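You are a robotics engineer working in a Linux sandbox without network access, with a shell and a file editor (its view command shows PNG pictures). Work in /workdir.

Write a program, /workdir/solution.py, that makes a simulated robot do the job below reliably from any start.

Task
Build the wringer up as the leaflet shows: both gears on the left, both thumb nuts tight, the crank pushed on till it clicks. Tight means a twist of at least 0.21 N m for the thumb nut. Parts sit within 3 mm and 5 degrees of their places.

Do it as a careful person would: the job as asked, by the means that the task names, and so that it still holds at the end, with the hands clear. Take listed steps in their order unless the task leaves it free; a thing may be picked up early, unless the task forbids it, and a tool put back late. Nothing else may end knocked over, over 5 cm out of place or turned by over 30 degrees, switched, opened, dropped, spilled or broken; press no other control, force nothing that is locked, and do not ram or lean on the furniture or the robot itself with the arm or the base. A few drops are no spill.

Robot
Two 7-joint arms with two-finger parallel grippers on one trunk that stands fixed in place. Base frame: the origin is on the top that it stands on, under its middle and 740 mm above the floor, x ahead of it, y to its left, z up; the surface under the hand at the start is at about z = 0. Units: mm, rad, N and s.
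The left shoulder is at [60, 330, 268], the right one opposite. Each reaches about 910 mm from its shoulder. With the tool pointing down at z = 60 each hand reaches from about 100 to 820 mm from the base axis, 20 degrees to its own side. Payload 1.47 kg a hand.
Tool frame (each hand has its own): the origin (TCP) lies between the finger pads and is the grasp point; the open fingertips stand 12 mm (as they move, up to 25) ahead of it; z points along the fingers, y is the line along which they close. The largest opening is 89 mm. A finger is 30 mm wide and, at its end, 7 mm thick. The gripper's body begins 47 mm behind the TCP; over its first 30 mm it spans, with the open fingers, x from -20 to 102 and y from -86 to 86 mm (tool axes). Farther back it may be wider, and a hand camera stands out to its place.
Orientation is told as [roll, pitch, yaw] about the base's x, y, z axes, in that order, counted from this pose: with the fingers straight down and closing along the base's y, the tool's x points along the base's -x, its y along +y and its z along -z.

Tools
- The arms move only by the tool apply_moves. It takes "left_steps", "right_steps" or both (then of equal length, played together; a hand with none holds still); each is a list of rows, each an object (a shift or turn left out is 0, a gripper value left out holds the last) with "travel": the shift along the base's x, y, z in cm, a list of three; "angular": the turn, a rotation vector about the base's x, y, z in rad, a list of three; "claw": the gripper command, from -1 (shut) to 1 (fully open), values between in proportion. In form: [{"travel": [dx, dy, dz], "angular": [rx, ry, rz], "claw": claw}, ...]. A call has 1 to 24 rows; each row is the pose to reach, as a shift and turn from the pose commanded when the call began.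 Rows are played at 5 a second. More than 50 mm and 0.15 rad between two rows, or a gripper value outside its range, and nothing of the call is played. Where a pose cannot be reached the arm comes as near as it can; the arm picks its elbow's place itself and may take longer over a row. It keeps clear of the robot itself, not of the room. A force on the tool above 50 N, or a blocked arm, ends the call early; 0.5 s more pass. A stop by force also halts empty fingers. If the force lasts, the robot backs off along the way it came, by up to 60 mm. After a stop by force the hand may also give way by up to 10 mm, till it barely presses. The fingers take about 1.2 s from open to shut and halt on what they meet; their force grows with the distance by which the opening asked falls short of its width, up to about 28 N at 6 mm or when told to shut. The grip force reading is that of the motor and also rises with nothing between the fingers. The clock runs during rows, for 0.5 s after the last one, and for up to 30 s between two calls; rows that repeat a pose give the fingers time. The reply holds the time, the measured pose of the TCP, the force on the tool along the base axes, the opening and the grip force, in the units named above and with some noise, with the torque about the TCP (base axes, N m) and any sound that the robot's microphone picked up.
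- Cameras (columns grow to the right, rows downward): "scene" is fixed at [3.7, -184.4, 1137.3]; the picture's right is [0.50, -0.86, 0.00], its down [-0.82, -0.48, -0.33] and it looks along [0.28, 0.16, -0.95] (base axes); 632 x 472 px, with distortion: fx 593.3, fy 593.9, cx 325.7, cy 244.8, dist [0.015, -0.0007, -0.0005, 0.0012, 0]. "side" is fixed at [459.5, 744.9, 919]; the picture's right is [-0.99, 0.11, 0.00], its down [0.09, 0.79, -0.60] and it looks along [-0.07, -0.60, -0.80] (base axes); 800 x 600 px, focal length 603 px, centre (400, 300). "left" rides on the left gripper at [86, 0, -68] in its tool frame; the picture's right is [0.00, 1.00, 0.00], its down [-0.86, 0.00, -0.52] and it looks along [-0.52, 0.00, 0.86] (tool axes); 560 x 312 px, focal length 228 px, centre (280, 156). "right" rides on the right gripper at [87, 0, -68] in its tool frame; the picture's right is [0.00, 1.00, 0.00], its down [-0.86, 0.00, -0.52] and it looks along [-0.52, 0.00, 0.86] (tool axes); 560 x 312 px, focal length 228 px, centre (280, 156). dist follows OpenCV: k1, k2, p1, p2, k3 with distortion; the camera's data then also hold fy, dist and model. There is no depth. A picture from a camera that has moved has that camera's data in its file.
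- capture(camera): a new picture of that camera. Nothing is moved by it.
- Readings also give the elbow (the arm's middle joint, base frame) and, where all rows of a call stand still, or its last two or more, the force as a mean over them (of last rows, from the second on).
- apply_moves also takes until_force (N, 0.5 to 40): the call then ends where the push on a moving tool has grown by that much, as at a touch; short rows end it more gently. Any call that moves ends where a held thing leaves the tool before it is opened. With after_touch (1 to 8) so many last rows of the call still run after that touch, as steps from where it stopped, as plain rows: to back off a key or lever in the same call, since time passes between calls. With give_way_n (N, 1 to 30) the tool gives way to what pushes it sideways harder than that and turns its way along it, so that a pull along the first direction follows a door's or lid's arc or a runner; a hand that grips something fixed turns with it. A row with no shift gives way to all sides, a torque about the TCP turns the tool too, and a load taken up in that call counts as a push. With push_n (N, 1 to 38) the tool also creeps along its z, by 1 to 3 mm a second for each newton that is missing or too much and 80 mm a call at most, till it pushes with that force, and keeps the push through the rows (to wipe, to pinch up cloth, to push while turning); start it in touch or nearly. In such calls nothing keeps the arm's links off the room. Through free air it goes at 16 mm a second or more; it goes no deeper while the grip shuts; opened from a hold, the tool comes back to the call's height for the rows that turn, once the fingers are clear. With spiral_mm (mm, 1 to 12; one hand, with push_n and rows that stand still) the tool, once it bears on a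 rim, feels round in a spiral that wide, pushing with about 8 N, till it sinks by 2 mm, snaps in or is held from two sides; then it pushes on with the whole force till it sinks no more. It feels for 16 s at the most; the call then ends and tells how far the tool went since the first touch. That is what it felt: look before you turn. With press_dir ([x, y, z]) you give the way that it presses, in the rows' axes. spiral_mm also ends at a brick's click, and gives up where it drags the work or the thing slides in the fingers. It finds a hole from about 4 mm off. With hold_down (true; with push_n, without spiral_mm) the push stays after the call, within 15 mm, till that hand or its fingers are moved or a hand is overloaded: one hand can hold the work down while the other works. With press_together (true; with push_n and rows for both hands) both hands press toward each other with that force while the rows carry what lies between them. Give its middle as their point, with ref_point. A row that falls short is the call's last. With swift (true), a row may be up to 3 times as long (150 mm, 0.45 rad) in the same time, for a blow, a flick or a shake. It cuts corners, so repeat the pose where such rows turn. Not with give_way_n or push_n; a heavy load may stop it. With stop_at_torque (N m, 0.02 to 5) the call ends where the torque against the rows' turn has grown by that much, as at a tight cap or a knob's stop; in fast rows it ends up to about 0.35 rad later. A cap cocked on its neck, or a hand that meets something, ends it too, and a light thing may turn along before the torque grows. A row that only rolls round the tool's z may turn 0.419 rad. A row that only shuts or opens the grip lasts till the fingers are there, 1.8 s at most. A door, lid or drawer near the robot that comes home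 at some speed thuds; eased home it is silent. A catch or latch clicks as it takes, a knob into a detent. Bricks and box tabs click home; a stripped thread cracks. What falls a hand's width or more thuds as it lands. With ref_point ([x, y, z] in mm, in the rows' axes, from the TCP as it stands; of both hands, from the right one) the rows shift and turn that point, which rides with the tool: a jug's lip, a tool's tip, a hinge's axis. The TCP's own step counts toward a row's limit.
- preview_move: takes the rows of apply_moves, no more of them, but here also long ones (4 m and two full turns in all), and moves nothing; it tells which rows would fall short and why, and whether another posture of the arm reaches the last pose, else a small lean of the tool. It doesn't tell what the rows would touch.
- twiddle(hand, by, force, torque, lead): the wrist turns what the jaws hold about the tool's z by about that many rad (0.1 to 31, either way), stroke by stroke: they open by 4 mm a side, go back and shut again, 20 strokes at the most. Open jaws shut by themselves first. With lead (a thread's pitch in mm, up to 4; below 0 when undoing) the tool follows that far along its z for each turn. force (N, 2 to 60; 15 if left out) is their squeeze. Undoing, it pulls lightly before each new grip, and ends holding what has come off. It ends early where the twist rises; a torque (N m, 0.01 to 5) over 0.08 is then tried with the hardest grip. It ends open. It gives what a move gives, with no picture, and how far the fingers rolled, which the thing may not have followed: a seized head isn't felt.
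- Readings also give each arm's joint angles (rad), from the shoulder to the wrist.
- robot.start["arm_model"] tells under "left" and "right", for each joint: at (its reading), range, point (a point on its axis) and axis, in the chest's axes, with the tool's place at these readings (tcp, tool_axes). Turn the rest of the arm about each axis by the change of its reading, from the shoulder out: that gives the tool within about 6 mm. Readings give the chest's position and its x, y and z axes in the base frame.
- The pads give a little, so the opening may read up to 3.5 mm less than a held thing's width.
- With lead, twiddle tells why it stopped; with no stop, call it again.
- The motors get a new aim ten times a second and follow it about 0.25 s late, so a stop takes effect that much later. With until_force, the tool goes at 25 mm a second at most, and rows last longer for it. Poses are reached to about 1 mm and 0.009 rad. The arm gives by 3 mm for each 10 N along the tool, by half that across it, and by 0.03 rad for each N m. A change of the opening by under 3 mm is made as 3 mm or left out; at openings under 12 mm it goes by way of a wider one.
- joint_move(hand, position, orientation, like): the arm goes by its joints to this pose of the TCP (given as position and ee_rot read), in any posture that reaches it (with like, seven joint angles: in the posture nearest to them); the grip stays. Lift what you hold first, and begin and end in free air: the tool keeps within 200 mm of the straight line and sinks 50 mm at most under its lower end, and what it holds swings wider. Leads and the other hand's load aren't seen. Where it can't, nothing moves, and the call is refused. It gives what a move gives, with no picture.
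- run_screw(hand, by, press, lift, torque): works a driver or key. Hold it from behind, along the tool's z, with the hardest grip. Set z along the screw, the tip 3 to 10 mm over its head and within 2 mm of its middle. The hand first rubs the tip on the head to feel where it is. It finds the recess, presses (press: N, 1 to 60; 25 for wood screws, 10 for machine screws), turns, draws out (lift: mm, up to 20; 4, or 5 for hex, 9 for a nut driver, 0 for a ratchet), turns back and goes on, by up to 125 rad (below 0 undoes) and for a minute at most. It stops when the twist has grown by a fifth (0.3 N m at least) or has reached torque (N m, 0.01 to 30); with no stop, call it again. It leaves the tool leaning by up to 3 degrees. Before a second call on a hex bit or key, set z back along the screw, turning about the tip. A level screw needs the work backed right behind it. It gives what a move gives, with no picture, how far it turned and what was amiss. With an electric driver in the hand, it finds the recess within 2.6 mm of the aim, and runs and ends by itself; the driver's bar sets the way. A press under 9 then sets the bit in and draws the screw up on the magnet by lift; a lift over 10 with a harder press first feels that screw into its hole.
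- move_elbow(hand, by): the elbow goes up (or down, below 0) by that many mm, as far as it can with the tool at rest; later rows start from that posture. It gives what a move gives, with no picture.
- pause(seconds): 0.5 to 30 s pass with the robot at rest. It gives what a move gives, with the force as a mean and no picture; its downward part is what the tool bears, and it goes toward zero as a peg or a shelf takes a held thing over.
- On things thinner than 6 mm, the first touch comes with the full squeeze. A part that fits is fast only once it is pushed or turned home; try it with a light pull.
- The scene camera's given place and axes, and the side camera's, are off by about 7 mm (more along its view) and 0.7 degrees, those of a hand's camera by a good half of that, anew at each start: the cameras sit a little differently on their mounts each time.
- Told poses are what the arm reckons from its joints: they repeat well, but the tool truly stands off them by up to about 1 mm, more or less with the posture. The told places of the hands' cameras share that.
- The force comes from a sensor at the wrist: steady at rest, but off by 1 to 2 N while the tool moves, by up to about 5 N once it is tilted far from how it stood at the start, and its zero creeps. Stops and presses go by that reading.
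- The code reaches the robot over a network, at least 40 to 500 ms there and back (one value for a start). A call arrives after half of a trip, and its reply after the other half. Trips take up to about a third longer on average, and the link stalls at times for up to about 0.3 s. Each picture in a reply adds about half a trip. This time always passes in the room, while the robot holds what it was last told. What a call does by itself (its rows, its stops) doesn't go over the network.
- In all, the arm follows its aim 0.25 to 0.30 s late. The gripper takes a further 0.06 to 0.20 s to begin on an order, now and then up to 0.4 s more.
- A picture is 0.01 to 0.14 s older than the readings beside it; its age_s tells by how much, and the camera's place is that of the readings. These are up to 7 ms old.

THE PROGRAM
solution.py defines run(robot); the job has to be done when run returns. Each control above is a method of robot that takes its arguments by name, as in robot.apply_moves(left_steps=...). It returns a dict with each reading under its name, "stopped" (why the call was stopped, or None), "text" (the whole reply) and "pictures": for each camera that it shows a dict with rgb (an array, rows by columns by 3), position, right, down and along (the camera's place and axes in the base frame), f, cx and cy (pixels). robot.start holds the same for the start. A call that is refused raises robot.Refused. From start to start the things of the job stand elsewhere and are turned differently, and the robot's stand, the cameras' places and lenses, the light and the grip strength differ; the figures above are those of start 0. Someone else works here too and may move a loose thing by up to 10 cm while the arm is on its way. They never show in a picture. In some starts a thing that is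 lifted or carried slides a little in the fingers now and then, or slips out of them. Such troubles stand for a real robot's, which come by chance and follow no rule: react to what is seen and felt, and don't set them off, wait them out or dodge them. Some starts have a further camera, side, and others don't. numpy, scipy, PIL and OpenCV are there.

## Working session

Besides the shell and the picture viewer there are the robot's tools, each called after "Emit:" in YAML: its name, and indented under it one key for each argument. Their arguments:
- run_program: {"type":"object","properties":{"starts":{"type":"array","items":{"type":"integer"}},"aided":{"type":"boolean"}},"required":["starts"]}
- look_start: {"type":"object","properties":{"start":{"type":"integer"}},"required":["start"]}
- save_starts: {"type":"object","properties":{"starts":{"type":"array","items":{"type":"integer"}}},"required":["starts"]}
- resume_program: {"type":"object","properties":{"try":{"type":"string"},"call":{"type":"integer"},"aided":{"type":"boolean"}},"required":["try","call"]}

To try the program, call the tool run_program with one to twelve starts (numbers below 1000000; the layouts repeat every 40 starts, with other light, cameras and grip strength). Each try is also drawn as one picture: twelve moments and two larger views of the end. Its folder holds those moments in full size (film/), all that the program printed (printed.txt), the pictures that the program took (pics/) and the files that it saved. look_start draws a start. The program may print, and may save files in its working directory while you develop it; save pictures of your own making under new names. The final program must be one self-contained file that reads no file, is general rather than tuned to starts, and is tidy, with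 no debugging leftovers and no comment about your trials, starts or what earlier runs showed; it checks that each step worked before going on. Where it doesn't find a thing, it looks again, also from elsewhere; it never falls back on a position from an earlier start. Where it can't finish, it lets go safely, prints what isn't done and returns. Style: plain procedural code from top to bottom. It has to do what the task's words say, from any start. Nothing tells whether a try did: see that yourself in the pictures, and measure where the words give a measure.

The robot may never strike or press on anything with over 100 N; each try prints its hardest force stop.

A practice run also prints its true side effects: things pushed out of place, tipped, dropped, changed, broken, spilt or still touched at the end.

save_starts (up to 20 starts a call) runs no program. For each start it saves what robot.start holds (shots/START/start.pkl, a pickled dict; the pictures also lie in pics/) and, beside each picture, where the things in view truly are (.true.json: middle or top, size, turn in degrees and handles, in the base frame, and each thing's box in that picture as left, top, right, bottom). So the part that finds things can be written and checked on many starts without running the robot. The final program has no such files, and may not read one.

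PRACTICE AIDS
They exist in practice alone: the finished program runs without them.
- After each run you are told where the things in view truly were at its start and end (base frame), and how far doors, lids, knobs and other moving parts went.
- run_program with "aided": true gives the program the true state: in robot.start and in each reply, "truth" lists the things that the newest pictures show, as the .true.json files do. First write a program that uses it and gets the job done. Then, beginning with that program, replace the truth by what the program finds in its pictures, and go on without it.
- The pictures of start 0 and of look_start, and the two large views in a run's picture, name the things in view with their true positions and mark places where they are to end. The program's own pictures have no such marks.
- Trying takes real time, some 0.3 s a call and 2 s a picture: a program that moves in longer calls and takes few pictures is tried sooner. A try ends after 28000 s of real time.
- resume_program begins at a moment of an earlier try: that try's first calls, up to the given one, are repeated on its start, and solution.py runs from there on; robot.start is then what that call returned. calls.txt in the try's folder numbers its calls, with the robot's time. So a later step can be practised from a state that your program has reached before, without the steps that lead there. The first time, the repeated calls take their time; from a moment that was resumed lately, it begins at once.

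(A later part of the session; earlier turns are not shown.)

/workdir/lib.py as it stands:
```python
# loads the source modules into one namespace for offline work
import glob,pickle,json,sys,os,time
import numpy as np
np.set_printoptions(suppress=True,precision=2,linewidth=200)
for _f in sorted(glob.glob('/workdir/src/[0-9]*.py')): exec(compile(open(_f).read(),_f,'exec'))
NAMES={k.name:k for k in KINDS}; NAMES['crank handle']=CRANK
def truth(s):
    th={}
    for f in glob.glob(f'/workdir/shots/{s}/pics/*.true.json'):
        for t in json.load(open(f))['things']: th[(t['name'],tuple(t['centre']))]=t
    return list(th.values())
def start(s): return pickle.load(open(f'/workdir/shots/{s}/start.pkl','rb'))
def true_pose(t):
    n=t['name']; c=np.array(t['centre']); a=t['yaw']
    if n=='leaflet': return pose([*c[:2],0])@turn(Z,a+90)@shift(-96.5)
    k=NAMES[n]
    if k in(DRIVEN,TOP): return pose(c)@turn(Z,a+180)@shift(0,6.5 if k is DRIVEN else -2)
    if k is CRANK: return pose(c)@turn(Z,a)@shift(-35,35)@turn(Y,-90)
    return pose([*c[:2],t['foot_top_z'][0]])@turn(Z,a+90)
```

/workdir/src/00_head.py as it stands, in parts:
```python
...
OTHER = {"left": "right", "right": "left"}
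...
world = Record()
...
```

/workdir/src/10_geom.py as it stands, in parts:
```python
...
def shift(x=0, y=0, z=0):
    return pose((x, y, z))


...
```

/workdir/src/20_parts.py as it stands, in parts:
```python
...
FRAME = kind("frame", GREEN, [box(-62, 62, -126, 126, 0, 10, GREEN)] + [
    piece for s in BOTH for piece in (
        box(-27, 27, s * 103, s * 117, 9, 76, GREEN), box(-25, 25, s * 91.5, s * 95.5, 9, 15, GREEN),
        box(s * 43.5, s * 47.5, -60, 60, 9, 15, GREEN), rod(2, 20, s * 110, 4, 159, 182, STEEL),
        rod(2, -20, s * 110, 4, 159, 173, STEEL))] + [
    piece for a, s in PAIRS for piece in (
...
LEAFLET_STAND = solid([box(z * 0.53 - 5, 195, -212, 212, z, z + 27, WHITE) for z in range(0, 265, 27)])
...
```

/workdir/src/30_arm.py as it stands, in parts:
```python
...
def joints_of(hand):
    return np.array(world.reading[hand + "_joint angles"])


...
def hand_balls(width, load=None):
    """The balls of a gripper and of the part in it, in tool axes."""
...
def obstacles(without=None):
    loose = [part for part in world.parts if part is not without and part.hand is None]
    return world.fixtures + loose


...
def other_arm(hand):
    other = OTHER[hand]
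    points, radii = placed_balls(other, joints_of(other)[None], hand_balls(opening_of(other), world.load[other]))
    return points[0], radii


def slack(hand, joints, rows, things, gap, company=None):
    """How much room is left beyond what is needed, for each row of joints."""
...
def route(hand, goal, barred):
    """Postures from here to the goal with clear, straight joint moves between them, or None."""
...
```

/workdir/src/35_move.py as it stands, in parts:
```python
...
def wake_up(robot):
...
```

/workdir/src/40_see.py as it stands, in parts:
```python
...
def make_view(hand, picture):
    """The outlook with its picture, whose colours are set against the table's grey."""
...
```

```bash
cd /workdir; cat src/35_move.py src/40_see.py
```

```text
# ---------------------------------------------------------------- moving

def act(control, **arguments):
    """Calls a control of the robot, and notices when a carried part is gone."""
    world.reading = getattr(world.robot, control)(**arguments)
    for hand, part in world.load.items():
        if part is not None and opening_of(hand) < part.width - 6:
            part.pose, part.hand, part.sure, world.load[hand] = tool_of(hand) @ part.grip, None, False, None
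            raise Setback(f"the {part.kind.name} left the {hand} hand")
    return world.reading


def glide(hand, target, step=25.0, guard=None, **options):
    """Moves the tool in a straight line; tells whether it arrived without a stop."""
    if guard:
        options["until_force"] = guard
    while True:
        travel, spin = difference(tool_of(hand), target)
        count = int(max(np.linalg.norm(travel) / step, np.linalg.norm(spin) / 0.08)) + 1
        rows = [{"travel": (travel * index / count / 10).tolist(), "angular": (spin * index / count).tolist()}
                for index in range(1, min(count, 24) + 1)]
        expected = pose(travel * len(rows) / count + tool_of(hand)[:3, 3])
        if act("apply_moves", **{hand + "_steps": rows}, **options)["stopped"] or apart(tool_of(hand), expected) > 6:
            return False
        if count <= 24:
            return True


def settle(hand, target, within=0.3):
    """Trims the tool's pose till the readings agree with the target."""
    for _ in range(4):
        travel, spin = difference(tool_of(hand), target)
        if np.linalg.norm(travel) < within and np.linalg.norm(spin) < within / 150:
            break
        if not glide(hand, target, 10, guard=8):
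            return False
    return True


def set_opening(hand, width):
    claw = float(np.clip(2 * width / WIDE_OPEN - 1, -1, 1))
    act("apply_moves", **{hand + "_steps": [{"claw": claw}] * 2})


def go(plan):
    """Brings a hand by its joints to the start of a planned track, with the other arm out of the way."""
    hand, barred = plan.hand, []
    if between(*placed_balls(hand, plan.track, plan.rows), *other_arm(hand)).min() < 30:
        park(OTHER[hand])
    for attempt in range(6):
        if np.abs(joints_of(hand) - plan.track[0]).max() < 0.02:
            return
        stops = route(hand, plan.track[0], barred)
        if stops is None:
            if attempt == 1 and plan is not world.parking[hand]:
                park(OTHER[hand])
            continue
        for joints, tool in zip(stops, tool_poses(world.arms[hand], stops)):
            angles = Rotation.from_matrix(tool[:3, :3] @ FINGERS_DOWN).as_euler("xyz")
            try:
                reply = act("joint_move", hand=hand, position=tool[:3, 3].tolist(), orientation=angles.tolist(),
                            like=joints.tolist())
            except world.robot.Refused:
                barred.append(joints)
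                break
            if reply["stopped"]:
                raise Setback(f"the {hand} arm was stopped on its way: {reply['stopped']}")
        else:
            return
    raise Setback(f"no clear way for the {hand} arm")


def park(hand):
    go(world.parking[hand])


def plan_parking(hand):
    shoulder = world.arms[hand].shoulder
    side = np.sign(shoulder[1])
    tool = pose(shoulder + [190, side * 240, 130], FINGERS_DOWN)
    plans = [posture(hand, [tool @ turn(Z, angle)], hand_balls(WIDE_OPEN), [], TRANSIT_GAP) for angle in (90, -90, 180)]
    return min(filter(None, plans), key=lambda plan: plan.cost)


def camera_pose(target, reach, heading, dip, roll=0):
    """A camera that looks at the target from a distance, along a heading and so many degrees downward."""
    level = pose(rotation=np.column_stack([-Y, -Z, X]))
    return pose(target) @ turn(Z, heading) @ turn(Y, dip) @ level @ turn(Z, roll) @ shift(z=-reach)


def aim(hand, camera, company=None):
    """A plan that puts a hand's camera at this pose, or None."""
    tool = camera @ invert(world.lenses[hand] @ world.mounts[hand])
    return posture(hand, [tool], hand_balls(WIDE_OPEN), obstacles(), TRANSIT_GAP, company)


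def view_from(plan):
    go(plan)
    if opening_of(plan.hand) < WIDE_OPEN - 4:
        set_opening(plan.hand, WIDE_OPEN)
    return snap(plan.hand)


def wake_up(robot):
    start = robot.start
    world.robot, world.reading, world.dice = robot, start, np.random.default_rng(0)
    world.arms = {hand: model_arm(start, hand) for hand in HANDS}
    world.mounts, world.load = {hand: np.eye(4) for hand in HANDS}, dict.fromkeys(HANDS)
    world.lenses = {hand: invert(tool_of(hand)) @ told_camera(start["pictures"][hand]) for hand in HANDS}
    world.parts, world.fixtures = [], [Record(shape=MAST, pose=np.eye(4))]
    world.parking = {hand: plan_parking(hand) for hand in HANDS}


# ---------------------------------------------------------------- pictures

# Hue and its leeway in degrees, and the saturation from which a colour counts, against the table's grey.
COLOURS = {GREEN: (135, 36, 0.22), BRASS: (36, 16, 0.36), BLUE: (222, 24, 0.34), RED: (5, 11, 0.45),
           ORANGE: (19, 8, 0.5), TAN: (31, 9, 0.36), CREAM: (44, 22, 0.12)}
OPPONENTS = np.array([[0.25, 0.25, 0.25], [1.2, -1.2, 0], [0.5, 0.5, -1]], np.float32).T


def told_camera(picture):
    return pose(picture["position"], squared_up([picture["right"], picture["down"], picture["along"]]))


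def outlook(hand, joints=None):
    """Where a hand's camera is, now or at other joints, and what of the robot stands before it."""
    stance = {side: joints_of(side) for side in HANDS}
    tools, widths = {side: tool_of(side) for side in HANDS}, {side: opening_of(side) for side in HANDS}
    if joints is not None:
        stance[hand], tools[hand], widths[hand] = joints, tool_poses(world.arms[hand], joints[None])[0], WIDE_OPEN
    arms = [placed_balls(side, stance[side][None], np.zeros((0, 4))) for side in HANDS]
    picture = world.robot.start["pictures"][hand]
    return Record(hand=hand, tool=tools[hand], camera=tools[hand] @ world.lenses[hand] @ world.mounts[hand],
                  focal=picture["f"], centre=np.array([picture["cx"], picture["cy"]]) - 0.5,
                  size=np.array(picture["rgb"].shape[1::-1]),
                  screens=[Record(shape=gripper(round(widths[side]), side != hand), pose=tools[side])
                           for side in HANDS],
                  balls=np.vstack([np.column_stack([points[0], radii]) for points, radii in arms]))


def make_view(hand, picture):
    """The outlook with its picture, whose colours are set against the table's grey."""
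    rgb = cv2.GaussianBlur(picture["rgb"].astype(np.float32), (0, 0), 0.7) + 2
    level = rgb.mean(2)
    grey = (np.abs(np.log(rgb / level[..., None])).max(2) < 0.16) & (level > 60) & (rgb.max(2) < 245)
    if grey.sum() > 500:
        rgb = rgb / np.median(rgb[grey & (level >= np.median(level[grey]))], 0)
    else:
        rgb = rgb / np.percentile(level, 80)
    view = outlook(hand)
    view.camera = told_camera(picture) @ world.mounts[hand]
    view.hsv, view.opponent, view.likeness = cv2.cvtColor(np.float32(rgb), cv2.COLOR_RGB2HSV), rgb @ OPPONENTS, {}
    return view


def snap(hand):
    act("pause", seconds=0.5)
    return make_view(hand, world.robot.capture(camera=hand)["pictures"][hand])


def likeness(view, tint):
    """From 0 to 1, how well each pixel suits a tint."""
    if tint not in view.likeness:
        hue, saturation, value = view.hsv.transpose(2, 0, 1)
        if tint in COLOURS:
            wanted, leeway, least = COLOURS[tint]
            off = ((hue - wanted + 180) % 360 - 180) / leeway
            suits = np.exp(-off ** 4) * np.clip(saturation / least * 1.4 - 0.8, 0, 1) * np.clip(value * 14 - 0.8, 0, 1)
        else:
            suits = np.clip(value * 5 - 0.8, 0, 1)
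        if tint in (STEEL, CREAM, WHITE):
            suits = suits * np.clip(5 - saturation * 10, 0, 1)
        view.likeness[tint] = (np.clip(2 - value * 3, 0, 1) if tint == DARK else suits).astype(np.float32)
    return view.likeness[tint]


def project(view, points):
    local = carry(invert(view.camera), points)
    depth = np.maximum(local[..., 2], 1e-3)
    return local[..., :2] / depth[..., None] * view.focal + view.centre, depth


def on_level(view, pixels, height):
    """Where the rays through these pixels come down to a height."""
    rays = np.column_stack([(pixels - view.centre) / view.focal, np.ones(len(pixels))]) @ view.camera[:3, :3].T
    eye = view.camera[:3, 3]
    return eye + rays * ((eye[2] - height) / np.maximum(-rays[:, 2], 1e-3))[:, None]


def sample(image, pixels):
    return map_coordinates(image, [pixels[..., 1], pixels[..., 0]], order=1, mode="nearest")


def in_sight(view, points, things, rim=4):
    """Which points lie in the picture with neither the robot nor one of the things before them."""
    pixels, depth = project(view, points)
    seen = (depth > 25) & (pixels > rim).all(1) & (pixels < view.size - 1 - rim).all(1)
    eye = view.camera[:3, 3]
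    for grow, group in ((0.8, view.screens), (-0.2, things)):
        for thing in group:
            back = invert(thing.pose)
            seen[seen] = ~blocked(thing.shape, carry(back, eye), carry(back, points[seen]), grow)
    rays, centres = points[seen] - eye, view.balls[:, :3] - eye
    length = np.linalg.norm(rays, axis=1, keepdims=True)
    along = np.clip(rays @ centres.T / length, 0, length)
    seen[seen] = ((centres ** 2).sum(1) - along * (2 * rays @ centres.T / length - along)
                  > (view.balls[:, 3] + 4) ** 2).all(1)
    return seen


# ---------------------------------------------------------------- fitting solids to edges

def visible_edges(view, thing, others, spacing=2.5):
    """Points along the edges of a thing that the view shows, with their normals in the picture."""
    shape, eye = thing.shape, carry(invert(thing.pose), view.camera[:3, 3])
    rows = np.vstack([creases(shape), limbs(shape, eye)])
    pixel = np.linalg.norm(rows[:, :3] - eye, axis=1) / view.focal
    rows = rows[np.diff(np.floor(np.cumsum(np.minimum(EDGE_STEP / pixel / spacing, 1))), prepend=0) > 0]
    rows = rows[in_sight(view, carry(thing.pose, rows[:, :3]), [thing, *others])]
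    rays = rows[:, :3] - eye
    across = np.cross(unit(rays), rows[:, 3:6])
    weight = np.linalg.norm(across, axis=1)
    across = unit(across * np.sign((across * rows[:, 6:9]).sum(1, keepdims=True)))
    pixel = np.linalg.norm(rays, axis=1, keepdims=True) / view.focal
    contour, near_contour = (~blocked(shape, eye, eye + 3 * (rays + across * step), 0) for step in (0.3, 3 * pixel))
    use = (contour | ~near_contour) & (weight > 0.25)
    points = carry(thing.pose, rows[use, :3])
    pixels, depth = project(view, points)
    along = unit(project(view, points + 0.1 * rows[use, 3:6] @ thing.pose[:3, :3].T)[0] - pixels)
    normal = along[:, ::-1] * [1, -1]
    outward = project(view, points + 0.1 * across[use] @ thing.pose[:3, :3].T)[0] - pixels
    normal *= np.sign((normal * outward).sum(1, keepdims=True))
    slope = np.column_stack([normal * view.focal, -(normal * (pixels - view.centre)).sum(1)]) / depth[:, None]
    return Record(points=points, pixels=pixels, normal=normal, slope=slope @ view.camera[:3, :3].T,
                  tint=rows[use, 9].astype(int), contour=contour[use],
                  weight=weight[use] * np.where(contour[use], 1, 0.5) * np.clip(EDGE_STEP / pixel[use, 0] / 2, 1, 2))


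def edge_profiles(view, edges, reach):
    """For steps along each normal: where exactly an edge peaks there, and how much it looks like the thing's."""
    steps = np.arange(-reach - 2, reach + 2.1, 0.5)
    pixels = edges.pixels[:, None] + steps[:, None] * edges.normal[:, None]
    colour = np.stack([sample(view.opponent[..., channel], pixels) for channel in range(3)], 2)
    suits = np.zeros(pixels.shape[:2])
    for tint in set(edges.tint):
        suits[edges.tint == tint] = sample(likeness(view, tint), pixels[edges.tint == tint])
    change = np.linalg.norm(colour[:, 4:-2] - colour[:, 2:-4], axis=2)
    before, here, after = change[:, :-2], change[:, 1:-1], change[:, 2:]
    inner, outer = suits[:, :-8], suits[:, 8:]
    lone = (edges.contour & (edges.tint != WHITE) & (edges.tint != STEEL))[:, None]
    strength = np.clip(here / 0.08 - 0.2, 0, 1) * (0.7 + 0.3 * np.minimum(here / 0.25, 1))
    merit = (here >= before) & (here > after)
    merit = merit * strength * np.minimum(1.3 * inner, 1) * (1 - 0.6 * outer * lone)
    return steps[4:-4] + 0.25 * (before - after) / np.minimum(before - 2 * here + after, -1e-6), merit


def twist_rows(edges, pivot):
    """How far each edge point moves in the picture for a shift and a turn in the pivot's axes."""
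    axes = pivot[:3, :3]
    return np.hstack([edges.slope @ axes, np.cross(edges.points - pivot[:3, 3], edges.slope) @ axes])


def leeway(mm, degrees):
    return np.concatenate([np.broadcast_to(mm, 3), np.radians(np.broadcast_to(degrees, 3))])


def fit(views, thing, spread, reaches, pivot=None, anchors=(), others=(), view_spread=(0.05, 0.01),
        mount_spread=(0.01, 0.005)):
    """Moves a thing, the hands and their cameras, each within its spread, till the edges suit the pictures.

    spread holds in the pivot's axes. The anchors stand still and lend their edges; the others only hide.
    A thing in a hand goes with that hand's view. Gives the thing's pose, the share of its outline that
    the pictures bear out, its uncertainty and the corrections of the cameras' mounts.
    """
    pivot = pose(middle(thing)) if pivot is None else pivot
    spreads = np.concatenate([spread] + [leeway(*mount_spread)] * 2 + [leeway(*view_spread)] * len(views))
    change = np.zeros((len(spreads) // 6, 6))
    links = [[(3 + index, view.tool), (1 + HANDS.index(view.hand), view.camera)] for index, view in enumerate(views)]
    own_links = [link[0] for link, view in zip(links, views) if view.hand == getattr(thing, "hand", None)][-1:]
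    own_links.append((0, pivot))

    def moved(start, chain):
        for block, about in chain[::-1]:
            start = nudge(about, change[block]) @ invert(about) @ start
        return start

    for reach in reaches:
        now = Record(shape=thing.shape, pose=moved(thing.pose, own_links))
        rows, found, merit, weight, outline = [], [], [], [], []
        for view, chain in zip(views, links):
            view = Record(**{**vars(view), "camera": moved(view.camera, chain)})
            for subject in (now, *anchors):
                edges = visible_edges(view, subject, [one for one in (now, *anchors, *others) if one is not subject],
                                      2.5 if subject is now else 5)
                block_rows = np.zeros((len(edges.points), *change.shape))
                for sign, (block, about) in [(-1, link) for link in chain] + [(1, link) for link in own_links]:
                    if sign < 0 or subject is now:
                        block_rows[:, block] += sign * twist_rows(edges, about)
                places, merits = edge_profiles(view, edges, reach)
                rows.append(block_rows.reshape(-1, len(spreads)))
                found.append(places)
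                merit.append(merits)
                weight.append(edges.weight * np.where(edges.tint == STEEL, 0.4, 1))
                outline.append(edges.contour & (edges.tint == thing.shape.tint[0]) & (subject is now))
        rows, found, merit, weight, outline = map(np.concatenate, (rows, found, merit, weight, outline))
        step, every = np.zeros(len(spreads)), np.arange(len(rows))
        for width in reach * np.array([0.6, 0.5, 0.4, 0.3]):
            scores = merit * np.exp(-0.5 * ((found - (rows @ step)[:, None]) / width) ** 2)
            best = scores.argmax(1)
            weighted = rows.T * (weight * scores[every, best] / max(width, 0.8) ** 2)
            information = weighted @ rows + np.diag(spreads ** -2.0)
            step = np.linalg.solve(information, weighted @ found[every, best] - change.ravel() / spreads ** 2)
        change += step.reshape(-1, 6)
    borne = (merit * (np.abs(found - (rows @ step)[:, None]) < 1.2)).max(1, initial=0)[outline]
    return Record(pose=moved(thing.pose, own_links), support=np.minimum(borne / 0.5, 1).sum() / (len(borne) + 2),
                  seen=len(borne), doubt=np.sqrt(np.diag(np.linalg.inv(information))[:6]),
                  mounts={hand: nudge(np.eye(4), change[1 + index]) for index, hand in enumerate(HANDS)})


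# ---------------------------------------------------------------- finding things

def rested(kind, down, height=0):
    """The pose of a kind that lies with this direction down, its middle over the origin."""
    axis = np.cross(down, -Z)
    tilt = turn(unit(axis) if axis.any() else Y, np.degrees(np.arccos(np.clip(down @ -Z, -1, 1))))
    points = carry(tilt, hulls(kind.shape).reshape(-1, 3))
    centre = carry(tilt, (kind.shape.low + kind.shape.high) / 2)
    return shift(-centre[0], -centre[1], height - points[:, 2].min()) @ tilt


def open_ground(view, things):
    """The pixels that show the table's level with nothing known before it."""
    columns, lines = np.meshgrid(*(np.arange(1.5, size, 4) for size in view.size))
    points = on_level(view, np.column_stack([columns.ravel(), lines.ravel()]), 11)
    free = in_sight(view, points, things, 0) & (np.linalg.norm(points - view.camera[:3, 3], axis=1) < 950)
    return cv2.resize(free.reshape(lines.shape).astype(np.float32), tuple(view.size)) > 0.99


def brightness(view, tint):
    """A picture in which things of a tint stand out as bright."""
    if tint in (WHITE, CREAM):
        pale = np.log(view.hsv[..., 2] + 0.15) * 2.5 + likeness(view, CREAM) * 0.3
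        return pale - 2 * (1 - likeness(view, WHITE))
    return likeness(view, tint)


def patches(view, kind, free):
    """The pixels in the middle of patches that might be of this kind, the largest first."""
    bright = brightness(view, kind.tint)
    if kind.tint in (WHITE, CREAM):
        kernel = np.ones((61, 61) if kind is not LEAFLET else (201, 201), np.uint8)
        bright = cv2.morphologyEx(np.maximum(bright, -0.6), cv2.MORPH_TOPHAT, kernel) * 1.4
    mask = cv2.morphologyEx(((bright > 0.5) & free).astype(np.uint8), cv2.MORPH_CLOSE, np.ones((3, 3), np.uint8))
    _, _, stats, centres = cv2.connectedComponentsWithStats(mask)
    area = stats[:, 4] * (project(view, on_level(view, centres, 15))[1] / view.focal) ** 2
    sides = np.sort(kind.shape.high - kind.shape.low)
    likely = (area > sides[0] * sides[1] * 0.1) & (area < sides[1] * sides[2] * 6) & (stats[:, 4] >= 12)
    return [centres[index] for index in np.argsort(-stats[:, 4]) if index and likely[index]][:12]


def outline_match(view, kind, free, place, lies, slide):
    """Slides each way to lie over the level around a place; gives for each the best score and its pose.

    The score is the share of the outline that lies on a step up to the kind's colour.
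    """
    eye, size = view.camera[:3, 3], np.linalg.norm(kind.shape.high - kind.shape.low)
    cell = max(project(view, place)[1] / view.focal * 0.8, size / 90)
    pieces = hulls(kind.shape)[kind.shape.tint == kind.tint]
    outlines = []
    for lie in lies:
        rays = carry(shift(*place[:2]) @ lie, pieces) - eye
        outlines.append((eye + rays * (place[2] - eye[2]) / np.minimum(rays[..., 2:], -20) - place)[..., :2] / cell)
    half, margin = int(min(np.abs(outlines).max(), 120)) + 2, int(slide / cell) + 1
    grid = np.arange(-half - margin, half + margin + 1) * cell
    pixels = project(view, place + np.stack([*np.meshgrid(grid, grid), np.zeros((len(grid),) * 2)], 2))[0]
    pixels = pixels.astype(np.float32)
    flat = cv2.remap(brightness(view, kind.tint), pixels, None, cv2.INTER_LINEAR, borderMode=cv2.BORDER_REPLICATE)
    known = cv2.remap(free.astype(np.float32), pixels, None, cv2.INTER_LINEAR)
    down, right = np.gradient(cv2.GaussianBlur(flat, (0, 0), 0.8))
    scale = known / np.maximum(np.hypot(down, right), 0.14)
    flux = -np.gradient(down * scale, axis=0) - np.gradient(right * scale, axis=1)
    filled = (np.clip(flat, 0, 1) - 1) * known if kind.tint in COLOURS and kind.tint != CREAM else 0 * flat
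    results = []
    for lie, outline in zip(lies, outlines):
        stencil = np.zeros((2 * half + 1,) * 2, np.uint8)
        for piece in outline:
            cv2.fillConvexPoly(stencil, cv2.convexHull(np.round((piece + half) * 16).astype(np.int32)), 1, shift=4)
        stencil = cv2.GaussianBlur(stencil.astype(np.float32), (0, 0), 0.6)
        length = np.hypot(*np.gradient(stencil)).sum() + 1
        scores = cv2.matchTemplate(flux / length + filled / (stencil.sum() + 1), stencil, cv2.TM_CCORR)
        line, column = np.unravel_index(scores.argmax(), scores.shape)
        results.append((float(scores.max()), shift(*place[:2] + (np.array([column, line]) - margin) * cell) @ lie))
    return results


def detect(view, kind, free, pixel, rests, angles):
    """The best score and pose of a thing of this kind at a patch."""
    size, best = np.linalg.norm(kind.shape.high - kind.shape.low), (-1, None)
    for lie in rests:
        height = middle(Record(shape=kind.shape, pose=lie))[2]
        place = on_level(view, pixel[None], height)[0]
        rough = outline_match(view, kind, free, place, [turn(Z, angle) @ lie for angle in angles], size * 0.45)
        for _, found in sorted(rough, key=lambda result: -result[0])[:2]:
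            for wiggle in ((-5, 0, 5), (-2, 0, 2)) if len(angles) > 1 else ((0,),):
                place = middle(Record(shape=kind.shape, pose=found))
                lies = [turn(Z, angle) @ shift(*-place[:2]) @ found for angle in wiggle]
                score, found = max(outline_match(view, kind, free, place, lies, size * 0.15), key=lambda one: one[0])
            best = max(best, (score, found), key=lambda one: one[0])
    return best


def plan_look(hands, target, reach, span, without=None, turned_from=None):
    """A plan for a steep, clear view of the ground within span of the target, or None.

    With turned_from, the camera stands well aside of that one.
    """
    ground = target + span * np.array([X, Y, -X, -Y, 0 * X])
    things = [thing for thing in obstacles(without) if thing.shape.high[2] > 60]
    plans = []
    for farther, dip in ((1, 85), (1, 68), (1.3, 85), (1, 52), (1.3, 64), (1.6, 75), (1.4, 45)):
        for hand, heading, roll in itertools.product(hands, range(0, 360, 45), (0, 180) if dip < 80 else (0,)):
            camera = camera_pose(target, reach * farther, heading, dip, roll)
            if turned_from is not None and unit(turned_from[:3, 3] - target) @ -camera[:3, 2] > 0.88:
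                continue
            plan = aim(hand, camera)
            if plan:
                view = outlook(hand, plan.track[0])
                view.screens, view.balls = view.screens[HANDS.index(hand):][:1], view.balls
                plan.hidden = 1 - in_sight(view, ground, things).mean()
                plan.cost += (0.15 * np.abs(plan.track[0] - joints_of(hand)).max() + 4 * plan.hidden
                              + (85 - dip) / 40 + farther)
                plans.append(plan)
        if any(plan.hidden == 0 for plan in plans):
            break
    return min(plans, key=lambda plan: plan.cost, default=None)
```

```bash
cd /workdir; cat c1.py; cat t_det.py; for s in 3 10 27 12; do echo == $s; cat runs/008_start$s/log.txt | cut -c1-200 | head -60; done
```

```text
import pickle,time
NAMES={k.name:k for k in KINDS}; NAMES['crank handle']=CRANK
def true_pose(t):
    n=t['name']; c=np.array(t['centre']); a=t['yaw']
    if n=='leaflet': return pose([*c[:2],0])@turn(Z,a+90)@shift(-96.5)
    k=NAMES[n]
    if k in(DRIVEN,TOP): return pose(c)@turn(Z,a+180)@shift(0,6.5 if k is DRIVEN else -2)
    if k is CRANK: return pose(c)@turn(Z,a)@shift(-35,35)@turn(Y,-90)
    return pose([*c[:2],t['foot_top_z'][0]])@turn(Z,a+90)
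def run(robot):
    wake_up(robot); data=[]; T={}
    def note(r):
        for t in r.get('truth') or []:
            if t['name'] in NAMES or t['name']=='leaflet': T[t['name'],tuple(np.round(np.array(t['centre'])/30))]=t
    note(robot.start)
    def shot(tag,plan):
        t0=world.reading['time']
        if plan is None: print(tag,'no plan'); return
        try: go(plan)
        except Setback as e: print(tag,e); return
        r0=world.reading; act('pause',seconds=.5); r=robot.capture(camera=plan.hand); note(r)
        L=invert(tool_of(plan.hand))@told_camera(r['pictures'][plan.hand])
        log.append(str((tag,plan.hand,round(world.reading['time']-t0,1),np.abs(joints_of(plan.hand)-plan.track[0]).max().round(3),(np.array(r0[plan.hand+'_position'])-world.reading[plan.hand+'_position']).round(1),L[:3,3].round(1))))
        data.append((tag,plan.hand,r['pictures'][plan.hand],{k:v for k,v in world.reading.items() if k!='pictures'},r.get('truth')))
    log=[]
    cover=Record(shape=solid([box(220,900,-900,900,0,270,WHITE)]),pose=np.eye(4)); world.fixtures.append(cover)
    for h in HANDS: park(h)
    for h,s in zip(HANDS,(1,-1)):
        for x,y in((190,580),(470,520),(470,170),(200,130)):
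            shot('survey',plan_look([h],np.array([x,s*y,0.]),450,60,without=None) if 0 else min(filter(None,[aim(h,camera_pose((x,s*y,0),d,a,e,r)) for d,e in((450,85),(520,70)) for a in range(0,360,45) for r in(0,180)]),key=lambda p:p.cost+(1+tool_poses(world.arms[h],p.track)[0,2,2])*0+0.15*np.abs(p.track[0]-joints_of(h)).max()))
        park(h)
    world.fixtures.pop()
    th=list(T.values()); lf=next(t for t in th if t['name']=='leaflet'); dr=next(t for t in th if t['name']=='driven roller')
    world.fixtures+=[Record(shape=LEAFLET_STAND,pose=true_pose(lf)),Record(shape=solid([box(-110,110,-160,160,0,185,GREEN)]),pose=shift(dr['centre'][0]+90,dr['centre'][1]-312))]
    c=np.array([dr['centre'][0]+90,dr['centre'][1]-312,80])
    for h in HANDS:
        plans=[p for p in(aim(h,camera_pose(c,d,a,e,r)) for d,e in((290,55),(300,85),(380,45)) for a in range(0,360,45) for r in(0,180)) if p]
        R=[tool_poses(world.arms[h],p.track)[0] for p in plans]; ch=[int(np.argmin([p.cost for p in plans]))]
        while len(ch)<5: ch.append(int(np.argmax([min(np.linalg.norm(difference(r,R[j])[1]) for j in ch)-.5*p.cost for r,p in zip(R,plans)])))
        for j in ch: shot('frame',plans[j])
        park(h)
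    world.fixtures[-1].shape=FRAME.shape
    for t in sorted(th,key=lambda t:t['centre'][1]):
        if t['name']=='leaflet': continue
        big=max(t['size'])>100
        shot(t['name'],plan_look(HANDS,np.array(t['centre']),270 if big else 200,25))
    pickle.dump((data,robot.start['arm_model'],th),open('data.pkl','wb')); open('log.txt','w').write('\n'.join(log)); print(world.reading['time'])
from lib import *
def setup(s):
    st=start(s); world.reading=st; world.arms={h:model_arm(st,h) for h in HANDS}; world.mounts={h:np.eye(4) for h in HANDS}; world.load={h:None for h in HANDS}; world.parts=[]; world.fixtures=[]
    return st
def overlay(im,view,thing,col=(255,0,255),k=1,others=()):
    e=visible_edges(view,thing,others,1)
    for u,v in ((e.pixels+.5)*k-.5).round().astype(int):
        if 0<=v<im.shape[0] and 0<=u<im.shape[1]: im[v,u]=col
if __name__=='__main__':
  ims=[]
  for s in map(int,sys.argv[1:]):
    st=setup(s); T=truth(s)
    for h in HANDS:
        t0=time.time(); v=make_view(h,st['pictures'][h]); im=cv2.resize(st['pictures'][h]['rgb'][...,::-1],None,fx=1.5,fy=1.5); free=open_ground(v,[]); known=[]
        for k in (LEAFLET,FRAME)+KINDS:
            out=[]
            for px in patches(v,k,free):
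                ang=np.arange(-20,21,10) if k in(FRAME,LEAFLET) else np.arange(0,max(k.turns,1),10)
                sc,p=detect(v,k,free,px,[rested(k,k.rests[1 if k is CRANK else 0],k.rack)],ang)
                if sc>.35:
                    th=Record(shape=k.shape,pose=p); r=fit([v],th,leeway((10,10,.5),(.3,.3,10)),(5,3,2),others=known); th.pose=r.pose
                    d=min([np.linalg.norm(middle(th)[:2]-middle(Record(shape=k.shape,pose=true_pose(t)))[:2]) for t in T if NAMES.get(t['name']) is k]+[999])
                    out.append((sc,r.support,d,th))
            out.sort(key=lambda o:-o[0])
            print(s,h,k.name,' | '.join(f'{a:.2f} {b:.2f} {"OK" if d<20 else "x" if d<999 else middle(th).round()}' for a,b,d,th in out))
            for o in out[:k.count]:
                overlay(im,v,o[3],k=1.5)
            if k in(FRAME,LEAFLET) and out: known.append(out[0][3]); free=open_ground(v,known)
        ims.append(im); print('t',round(time.time()-t0,1))
  cv2.imwrite('v/a.png',np.vstack([np.hstack(ims[i:i+2]) for i in range(0,len(ims),2)]))
== 3
('survey', 'left', 2.9, np.float64(0.005), array([-0.3,  0. , -0.5]), array([ 85.9,  -0.7, -67.4]))
('survey', 'left', 3.6, np.float64(0.028), array([ 1.3, -0.6, -0.5]), array([ 85.4,   0.1, -67.3]))
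('survey', 'left', 3.8, np.float64(0.048), array([ 0. , -0.8,  0.1]), array([ 86. ,   0.9, -67.5]))
('survey', 'left', 3.5, np.float64(0.036), array([-1. ,  0.1,  0.1]), array([ 86.5,   0.9, -67.6]))
('survey', 'right', 3.5, np.float64(0.001), array([ 0. ,  0. , -0.1]), array([ 86. ,   0.5, -67.9]))
('survey', 'right', 4.5, np.float64(0.014), array([-0.1,  0. , -0.2]), array([ 85.6,   0.1, -67.8]))
('survey', 'right', 4.3, np.float64(0.034), array([0. , 0.1, 0.1]), array([ 86.1,  -0.5, -67.5]))
('survey', 'right', 3.5, np.float64(0.03), array([-1. ,  0.1, -0.5]), array([ 86.7,  -0.6, -67.4]))
('frame', 'left', 6.5, np.float64(0.015), array([ 0. ,  0.1, -0.1]), array([ 86.6,   0.7, -67.5]))
('frame', 'left', 6.6, np.float64(0.004), array([-0.1,  0. , -0.1]), array([ 86.9,  -1. , -67.4]))
('frame', 'left', 4.2, np.float64(0.013), array([ 0.5,  0.4, -0.1]), array([ 86.8,  -0.4, -66.9]))
('frame', 'left', 6.5, np.float64(0.004), array([-0.3, -0.1,  0.2]), array([ 85.8,   0.4, -67.2]))
('frame', 'right', 4.8, np.float64(0.033), array([0.3, 1.2, 0.5]), array([ 86.6,  -0.7, -67.9]))
('frame', 'right', 5.6, np.float64(0.002), array([-0.1,  0. ,  0.3]), array([ 86.5,   0.8, -67.6]))
('frame', 'right', 8.6, np.float64(0.053), array([ 0. , -0.1, -0.2]), array([ 86.6,  -0.1, -67.1]))
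('frame', 'right', 7.5, np.float64(0.034), array([-0.2,  0. , -0.1]), array([ 85.8,  -0.1, -67.6]))
('frame', 'right', 4.7, np.float64(0.061), array([-0.3,  0.2,  0.1]), array([ 87.5,  -0.1, -67.9]))
('thumb nut', 'left', 6.3, np.float64(0.056), array([-0.6,  0.1,  0. ]), array([ 87.1,  -0.1, -67. ]))
('bearing fork', 'right', 10.8, np.float64(0.036), array([-0.3,  0.4, -0.3]), array([ 87.1,   0. , -67.4]))
('top bar', 'left', 7.2, np.float64(0.008), array([-1.4, -0.8,  0.4]), array([ 86.4,   1. , -67.7]))
('drip pan', 'left', 6.3, np.float64(0.006), array([0. , 0.3, 0.4]), array([ 86.4,   0.9, -67.5]))
('thumb nut', 'left', 4.1, np.float64(0.008), array([0.1, 0.1, 0.4]), array([ 86.9,   0.5, -67.1]))
('pressure block', 'left', 4.9, np.float64(0.048), array([ 0.4,  1.2, -0.3]), array([ 87.1,  -0. , -66.8]))
('bearing fork', 'right', 12.9, np.float64(0.079), array([ 0. ,  0.2, -0.1]), array([ 86.9,  -0.4, -67.2]))
('pressure block', 'right', 4.0, np.float64(0.009), array([ 0. , -0.2,  0. ]), array([ 87.3,  -0. , -67.2]))
('pressure spring', 'right', 4.0, np.float64(0.009), array([0.1, 0.1, 0. ]), array([ 87.2,   0. , -67.3]))
('pressure spring', 'left', 6.3, np.float64(0.13), array([-1.3,  0.2, -0.3]), array([ 87.2,   0.6, -67.3]))
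('driven roller', 'right', 6.7, np.float64(0.063), array([-0.2,  0. ,  0. ]), array([ 86.9,   0.5, -67.5]))
('crank handle', 'left', 20.0, np.float64(0.014), array([-0.2,  0. ,  0.6]), array([ 87.4,  -0.1, -66.6]))
('top roller', 'left', 3.9, np.float64(0.027), array([-0.4,  0. ,  0. ]), array([ 87.2,   0. , -66.9]))
('feed board', 'left', 2.8, np.float64(0.001), array([ 0.2,  1. , -0.2]), array([ 86.9,  -0.1, -67. ]))
('feed board', 'left', 2.9, np.float64(0.018), array([ 0.2,  0. , -0.1]), array([ 87.4,  -0. , -67. ]))
== 10
('survey', 'left', 2.8, np.float64(0.003), array([-0.1,  0. ,  0. ]), array([ 86.8,  -1. , -67.5]))
('survey', 'left', 4.0, np.float64(0.029), array([ 0. ,  0. , -0.1]), array([ 86.2,  -0.9, -67.6]))
('survey', 'left', 4.1, np.float64(0.007), array([ 0. ,  0. , -0.3]), array([ 85.8,  -0.2, -67.8]))
('survey', 'left', 4.0, np.float64(0.038), array([ 0.1,  0. , -0.2]), array([ 85.8,   0.5, -67.5]))
('survey', 'right', 2.8, np.float64(0.005), array([-0.2, -0.3, -0.1]), array([ 86. ,  -0.2, -67.8]))
('survey', 'right', 3.3, np.float64(0.006), array([0.9, 1.2, 0.1]), array([ 86.3,  -0.8, -67.9]))
('survey', 'right', 4.3, np.float64(0.013), array([ 0.1,  0.1, -0.1]), array([ 86.7,  -0.7, -67.7]))
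('survey', 'right', 4.2, np.float64(0.037), array([ 0.1, -0.2,  0.1]), array([ 87.1,  -0.3, -67.5]))
('frame', 'left', 6.1, np.float64(0.024), array([-0.6, -0.7, -0.3]), array([ 86. ,   0.3, -67.2]))
('frame', 'left', 6.2, np.float64(0.004), array([ 0. , -0.1,  0. ]), array([ 87.6,  -0.2, -67.7]))
('frame', 'left', 3.8, np.float64(0.021), array([ 0.1, -0.4, -0.2]), array([ 87.1,   0.7, -67.6]))
('frame', 'left', 5.5, np.float64(0.096), array([0. , 0.2, 0. ]), array([ 86.4,  -1. , -67.5]))
('frame', 'left', 7.3, np.float64(0.031), array([-0.2, -0.1, -0.3]), array([ 86.4,   1.1, -67.9]))
('frame', 'right', 5.4, np.float64(0.075), array([-1.4,  0.7, -0.8]), array([ 86.8,  -0.2, -67.6]))
('frame', 'right', 6.2, np.float64(0.034), array([-0.1,  0. ,  0. ]), array([ 85.8,   0.1, -67.5]))
('frame', 'right', 7.9, np.float64(0.069), array([ 0. , -0.1, -0.1]), array([ 86.4,   0.5, -67.7]))
('frame', 'right', 7.2, np.float64(0.051), array([0. , 0.1, 0.1]), array([ 86.8,  -0.4, -67.6]))
('frame', 'right', 4.9, np.float64(0.092), array([-0.2,  0.2,  0.1]), array([ 86.8,   0.3, -67.7]))
('thumb nut', 'right', 5.1, np.float64(0.01), array([-0.1, -0.1,  0. ]), array([ 85.8,   0.3, -68.4]))
('pressure spring', 'right', 3.2, np.float64(0.08), array([-0.2,  0.2,  0. ]), array([ 86.2,   0.4, -68.2]))
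('pressure block', 'right', 3.6, np.float64(0.015), array([0., 0., 0.]), array([ 86.2,   0.5, -67.9]))
('top bar', 'left', 9.4, np.float64(0.02), array([-1.3, -0.3,  0.2]), array([ 85.5,   0.4, -68. ]))
('pressure block', 'left', 3.3, np.float64(0.024), array([0. , 0.3, 0.2]), array([ 86.1,   0.8, -67.4]))
('drip pan', 'left', 3.7, np.float64(0.006), array([0.4, 0.2, 0.4]), array([ 85.9,   0.4, -67.9]))
('thumb nut', 'left', 20.4, np.float64(0.012), array([-0.1, -0.2, -0.4]), array([ 85.6,   0.3, -67.8]))
('driven roller', 'left', 24.3, np.float64(0.012), array([ 0.2,  0.2, -0.2]), array([ 86.7,  -1. , -67.3]))
('feed board', 'left', 3.9, np.float64(0.011), array([-0.1, -0.1, -0.1]), array([ 86.4,  -1.1, -67.3]))
('top roller', 'left', 3.8, np.float64(0.009), array([0.1, 0.1, 0. ]), array([ 86.7,  -0.8, -67.5]))
('feed board', 'left', 3.5, np.float64(0.087), array([0., 0., 0.]), array([ 86.6,  -0.9, -67.2]))
('crank handle', 'right', 11.2, np.float64(0.051), array([-0.1,  0.1, -0.5]), array([ 87. ,  -0.6, -67.5]))
== 27
('survey', 'left', 3.2, np.float64(0.004), array([-0.1,  0.1,  0.1]), array([ 86.3,   0.5, -67.4]))
('survey', 'left', 3.8, np.float64(0.022), array([ 0.6, -2. ,  0.3]), array([ 86.6,   0.6, -67.3]))
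('survey', 'left', 4.8, np.float64(0.095), array([ 0. ,  0.2, -0.1]), array([ 87. ,   0.3, -67.5]))
('survey', 'left', 3.6, np.float64(0.033), array([-1.2, -0.1,  0.2]), array([ 87.2,  -0.1, -67.2]))
('survey', 'right', 3.0, np.float64(0.007), array([-0.7,  0. , -0.2]), array([ 86.8,   0.6, -67.7]))
('survey', 'right', 4.0, np.float64(0.02), array([ 0.7,  0.8, -0.4]), array([ 86.7,   0.4, -67.6]))
('survey', 'right', 4.6, np.float64(0.053), array([ 0. , -0.2,  0.1]), array([ 86.5,   0.3, -67.8]))
('survey', 'right', 4.5, np.float64(0.035), array([-0.1,  0.1, -0.1]), array([ 86.3,   0.1, -67.7]))
('frame', 'left', 5.3, np.float64(0.053), array([0. , 0. , 0.2]), array([ 87.3,  -0.1, -67.7]))
('frame', 'left', 6.5, np.float64(0.008), array([-0.1,  0. ,  0. ]), array([ 86. ,  -0. , -67.4]))
('frame', 'left', 8.3, np.float64(0.036), array([0.1, 0. , 0. ]), array([ 86.1,  -0.6, -67.7]))
('frame', 'left', 7.0, np.float64(0.028), array([-0.1,  0.1, -0.1]), array([ 86.6,   0.5, -67.4]))
('frame', 'left', 4.2, np.float64(0.109), array([-0.1, -0.4,  0. ]), array([ 86. ,   0.4, -68.1]))
('frame', 'right', 5.9, np.float64(0.015), array([-0.5, -0.5, -0.3]), array([ 86.1,  -0. , -67.4]))
('frame', 'right', 6.7, np.float64(0.008), array([-0.1,  0. ,  0. ]), array([ 86.9,  -0.1, -67.9]))
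('frame', 'right', 4.9, np.float64(0.029), array([-0.1,  0.1,  0.1]), array([ 86.8,  -0.4, -67.9]))
('frame', 'right', 7.8, np.float64(0.012), array([ 0.1, -0.2,  0. ]), array([ 86.7,   0.8, -67.7]))
('pressure block', 'right', 4.9, np.float64(0.013), array([0., 0., 0.]), array([ 86.7,  -0. , -67.3]))
('bearing fork', 'right', 3.7, np.float64(0.008), array([0.2, 0.1, 0. ]), array([ 86.9,  -0. , -67.6]))
('thumb nut', 'left', 3.3, np.float64(0.022), array([0.5, 0.1, 0.4]), array([ 86.9,  -0.8, -67.5]))
('pressure spring', 'left', 9.4, np.float64(0.052), array([ 0.2, -0.2,  0.1]), array([ 86.2,  -0.9, -67.5]))
('top bar', 'left', 5.2, np.float64(0.032), array([1.6, 0.8, 0.7]), array([ 86.7,  -0.5, -67.2]))
('thumb nut', 'left', 4.1, np.float64(0.057), array([-0.2,  0. ,  0.2]), array([ 85.9,  -0.5, -68.1]))
('drip pan', 'left', 4.1, np.float64(0.056), array([0., 0., 0.]), array([ 85.9,  -0.1, -68. ]))
('bearing fork', 'left', 12.4, np.float64(0.009), array([-0.3,  0.3, -0.3]), array([ 86. ,   0.7, -67.8]))
('driven roller', 'left', 5.2, np.float64(0.024), array([ 0.1,  0.3, -0.1]), array([ 85.9,   0.4, -68. ]))
('top roller', 'left', 3.5, np.float64(0.017), array([ 0.3,  0. , -0.1]), array([ 85.7,   0.4, -67.8]))
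('feed board', 'left', 3.4, np.float64(0.004), array([ 0.8,  0.2, -0.2]), array([ 85.9,   0.2, -68. ]))
('feed board', 'left', 3.5, np.float64(0.008), array([0.4, 0.4, 0. ]), array([ 85.8,   0.1, -68. ]))
('crank handle', 'left', 9.2, np.float64(0.014), array([ 0.2, -0.2,  0. ]), array([ 86.7,  -0.5, -67.5]))
== 12
('survey', 'left', 2.9, np.float64(0.003), array([0.2, 1.2, 0. ]), array([ 87.2,   0.8, -67.3]))
('survey', 'left', 3.9, np.float64(0.004), array([ 1.3, -0.4,  0. ]), array([ 87.4,  -0.1, -67.1]))
('survey', 'left', 4.7, np.float64(0.028), array([0.1, 0.3, 0. ]), array([ 87. ,  -0.7, -67.8]))
('survey', 'left', 3.8, np.float64(0.035), array([-1.1,  0.1, -0.1]), array([ 86.7,  -0.5, -67.3]))
('survey', 'right', 3.7, np.float64(0.006), array([0.1, 0.1, 0.1]), array([ 86.9,  -0.3, -67.7]))
('survey', 'right', 4.0, np.float64(0.016), array([0.8, 1.3, 0.1]), array([ 86.8,  -0. , -67.6]))
('survey', 'right', 4.5, np.float64(0.042), array([ 0.3, -0.2,  0. ]), array([ 86.7,   0.3, -67.6]))
('survey', 'right', 3.8, np.float64(0.031), array([-0.9,  0.1,  0.2]), array([ 86.7,   0.2, -67.6]))
('frame', 'left', 5.1, np.float64(0.124), array([-0.9, -0.5, -0.8]), array([ 86.5,  -0.7, -67.3]))
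('frame', 'left', 5.8, np.float64(0.036), array([0.4, 0. , 0.1]), array([ 86.4,   0.8, -67.5]))
('frame', 'left', 5.4, np.float64(0.034), array([0.1, 0. , 0. ]), array([ 87.3,   0.1, -67.6]))
('frame', 'left', 6.7, np.float64(0.116), array([0. , 0. , 0.3]), array([ 86.1,  -0.2, -68.1]))
('frame', 'left', 8.0, np.float64(0.01), array([ 0. , -0.1,  0. ]), array([ 87.1,   0.5, -67. ]))
('frame', 'right', 5.8, np.float64(0.03), array([-0.9,  0.3, -0.2]), array([ 86.3,   0.6, -67.6]))
('frame', 'right', 6.0, np.float64(0.004), array([-0.2,  0. , -0.1]), array([ 86.9,  -0.9, -67.8]))
('frame', 'right', 4.5, np.float64(0.028), array([0.1, 0.2, 0.2]), array([ 86.2,  -0.1, -68.1]))
('frame', 'right', 8.4, np.float64(0.087), array([-0.3,  0.1, -0.2]), array([ 87.2,   0.1, -67.7]))
('drip pan', 'left', 7.0, np.float64(0.005), array([0. , 0.1, 0. ]), array([ 86.6,  -0.8, -67.7]))
('thumb nut', 'left', 5.4, np.float64(0.014), array([ 0.2,  0. , -0.1]), array([ 86.2,  -0.5, -67.5]))
('top bar', 'left', 3.9, np.float64(0.009), array([ 0.1, -0.3,  0.3]), array([ 86.5,  -0.6, -66.9]))
('pressure block', 'left', 3.8, np.float64(0.022), array([ 0.5,  0.5, -0.2]), array([ 86. ,  -0.8, -67.8]))
('pressure spring', 'left', 3.9, np.float64(0.008), array([ 0.3, -0.2,  0.1]), array([ 86.6,  -0.9, -67.5]))
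('pressure block', 'left', 6.9, np.float64(0.059), array([-0.2, -0.2, -0.1]), array([ 85.9,   0.4, -68.1]))
('bearing fork', 'left', 4.8, np.float64(0.014), array([-0.2,  0.4,  0. ]), array([ 86.1,  -0. , -68. ]))
('pressure spring', 'right', 11.1, np.float64(0.083), array([-0.2,  0. , -0.1]), array([ 86. ,   0.4, -67.8]))
('bearing fork', 'right', 7.9, np.float64(0.072), array([-0.4,  0. ,  0. ]), array([ 86.3,   0.2, -68.4]))
('driven roller', 'left', 5.0, np.float64(0.005), array([-0.1, -0.1, -0.2]), array([ 86.8,   0.2, -67.3]))
('top roller', 'left', 4.3, np.float64(0.017), array([0., 0., 0.]), array([ 86.1,   1. , -67.8]))
('feed board', 'left', 3.5, np.float64(0.028), array([0.1, 0. , 0.1]), array([ 86.2,   0.7, -67.5]))
('feed board', 'left', 4.0, np.float64(0.068), array([-0.1,  0.1, -0.1]), array([ 86.4,   0.5, -67.5]))
('crank handle', 'left', 4.1, np.float64(0.071), array([ 0.1, -0.1,  0.1]), array([ 87.2,   0.1, -67. ]))
```

```bash
cd /workdir; for s in 3 10 27 12; do echo == $s; cat runs/008_start$s/printed.txt | head; grep -ci refus runs/008_start$s/calls.txt; done; grep -i -m5 refus runs/008_start10/calls.txt | cut -c1-300; tail -5 runs/008_start10/calls.txt | cut -c1-300; ls runs/008_start10; ls -la runs/008_start*/data.pkl
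```

```text
== 3
frame no clear way for the left arm
226.8
0
== 10
pressure spring no clear way for the right arm
bearing fork no clear way for the left arm
bearing fork no clear way for the left arm
216.5
0
== 27
frame no clear way for the right arm
pressure block no clear way for the left arm
pressure spring no clear way for the right arm
236.1
0
== 12
frame no clear way for the right arm
thumb nut no clear way for the left arm
219.7
0
113 209.4 s joint_move
114 213.0 s joint_move
115 215.5 s joint_move
116 216.5 s pause
117 216.6 s capture
calls.txt
data.pkl
film
film.png
log.txt
pics
printed.txt
solution.py
-rw-r--r-- 1 agent agent 15929917 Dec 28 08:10 runs/008_start10/data.pkl
-rw-r--r-- 1 agent agent 16460782 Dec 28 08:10 runs/008_start12/data.pkl
-rw-r--r-- 1 agent agent 15929524 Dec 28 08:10 runs/008_start27/data.pkl
-rw-r--r-- 1 agent agent 16992185 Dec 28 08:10 runs/008_start3/data.pkl
```

```bash
cd /workdir; cat > t_route.py <<'E'
from lib import *
def load(s,run='008'):
    data,am,th=pickle.load(open(f'runs/{run}_start{s}/data.pkl','rb'))
    st=start(s); world.robot=Record(start=st); wake_up(world.robot)
    return data,th
if __name__=='__main__':
  for s in (3,10,27,12):
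    data,th=load(s)
    lf=next(t for t in th if t['name']=='leaflet'); dr=next(t for t in th if t['name']=='driven roller')
    world.fixtures+=[Record(shape=LEAFLET_STAND,pose=true_pose(lf)),Record(shape=FRAME.shape,pose=shift(dr['centre'][0]+90,dr['centre'][1]-312))]
    rng=np.random.default_rng(1); n=f=0; T=0;L=0
    for i in range(25):
        a,b=rng.choice(len(data),2,replace=False); h=data[a][1]
        if data[b][1]!=h: continue
        world.reading=dict(data[a][3]); world.reading[OTHER[h]+'_joint angles']=world.parking[OTHER[h]].track[0]
        t0=time.time(); g=np.array(data[b][3][h+'_joint angles']); r=route(h,g,[]); T+=time.time()-t0; n+=1
        if r is None: f+=1; print(s,h,joints_of(h),g, slack(h,np.array([joints_of(h),g]),hand_balls(89),obstacles(),25,other_arm(h)))
        else: L+=len(r)
    print(s,n,f,T/n,L/(n-f))
E
python3 t_route.py
```

```text
3 11 0 0.28291036865927954 1.3636363636363635
10 15 0 0.24040837287902833 1.2
27 16 0 0.29428496956825256 1.3125
12 13 0 0.23292911969698393 1.4615384615384615
```

```bash
cd /workdir; ls runs/008_start10/pics | head -12; ls runs/008_start10/pics | wc -l; cat runs/008_start10/pics/$(ls runs/008_start10/pics | grep json | sed -n 6p) | cut -c1-600; head -12 runs/008_start10/calls.txt; ls runs; head -20 runs/007*/calls.txt; ls runs/007*/pics | head; df -h /workdir | tail -1; du -sh runs
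```

```text
000_left.json
000_left.png
000_right.json
000_right.png
000_scene.json
000_scene.png
000_side.json
000_side.png
006_left.json
006_left.png
010_left.json
010_left.png
68
{"position": [593.0, 646.3, 488.6], "right": [0.7091, -0.7051, -0.0015], "down": [-0.6624, -0.6669, 0.3412], "along": [-0.2417, -0.2409, -0.94], "f": 227.7, "cx": 280.0, "cy": 156.0, "age_s": 0.04}
1 4.8 s joint_move
2 7.0 s joint_move
3 8.8 s joint_move
4 9.8 s pause
5 9.8 s capture
6 12.8 s joint_move
7 13.8 s pause
8 13.9 s capture
9 16.9 s joint_move
10 17.9 s pause
11 18.0 s capture
12 20.9 s joint_move
003_start0
004_start0
005_start27
006_start0
007_start9
008_start10
008_start12
008_start27
008_start3
1 2.3 s joint_move
2 5.3 s joint_move
3 10.1 s joint_move
4 13.1 s joint_move
5 13.3 s capture
6 13.7 s capture
7 16.9 s joint_move
8 22.0 s joint_move
9 22.2 s capture
10 22.5 s capture
11 25.8 s joint_move
12 26.0 s capture
13 26.3 s capture
14 29.9 s joint_move
15 30.2 s capture
16 30.6 s capture
17 32.2 s joint_move
18 32.5 s capture
19 32.8 s capture
20 38.5 s joint_move
000_left.json
000_left.png
000_right.json
000_right.png
000_scene.json
000_scene.png
000_side.json
000_side.png
007_scene.json
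007_scene.png
/dev/vda        252G  2.0G   80G   3% /
325M	runs
```

```bash
cd /workdir; cat > t_view.py <<'E'
from t_route import *
def mosaic(ims,cols,name='v/a.png',k=1):
    ims=[cv2.resize(i,None,fx=k,fy=k,interpolation=cv2.INTER_AREA if k<1 else cv2.INTER_CUBIC) if k!=1 else i for i in ims]
    while len(ims)%cols: ims.append(0*ims[0])
    cv2.imwrite(name,np.vstack([np.hstack(ims[i:i+cols]) for i in range(0,len(ims),cols)]))
def view_of(d):
    world.reading=d[3]; return make_view(d[1],d[2])
if __name__=='__main__':
    data,th=load(int(sys.argv[1])); tags=sys.argv[2].split(',')
    mosaic([d[2]['rgb'][...,::-1] for d in data if d[0] in tags],3)
E
python3 t_view.py 10 survey
```

```text
(no output)
```

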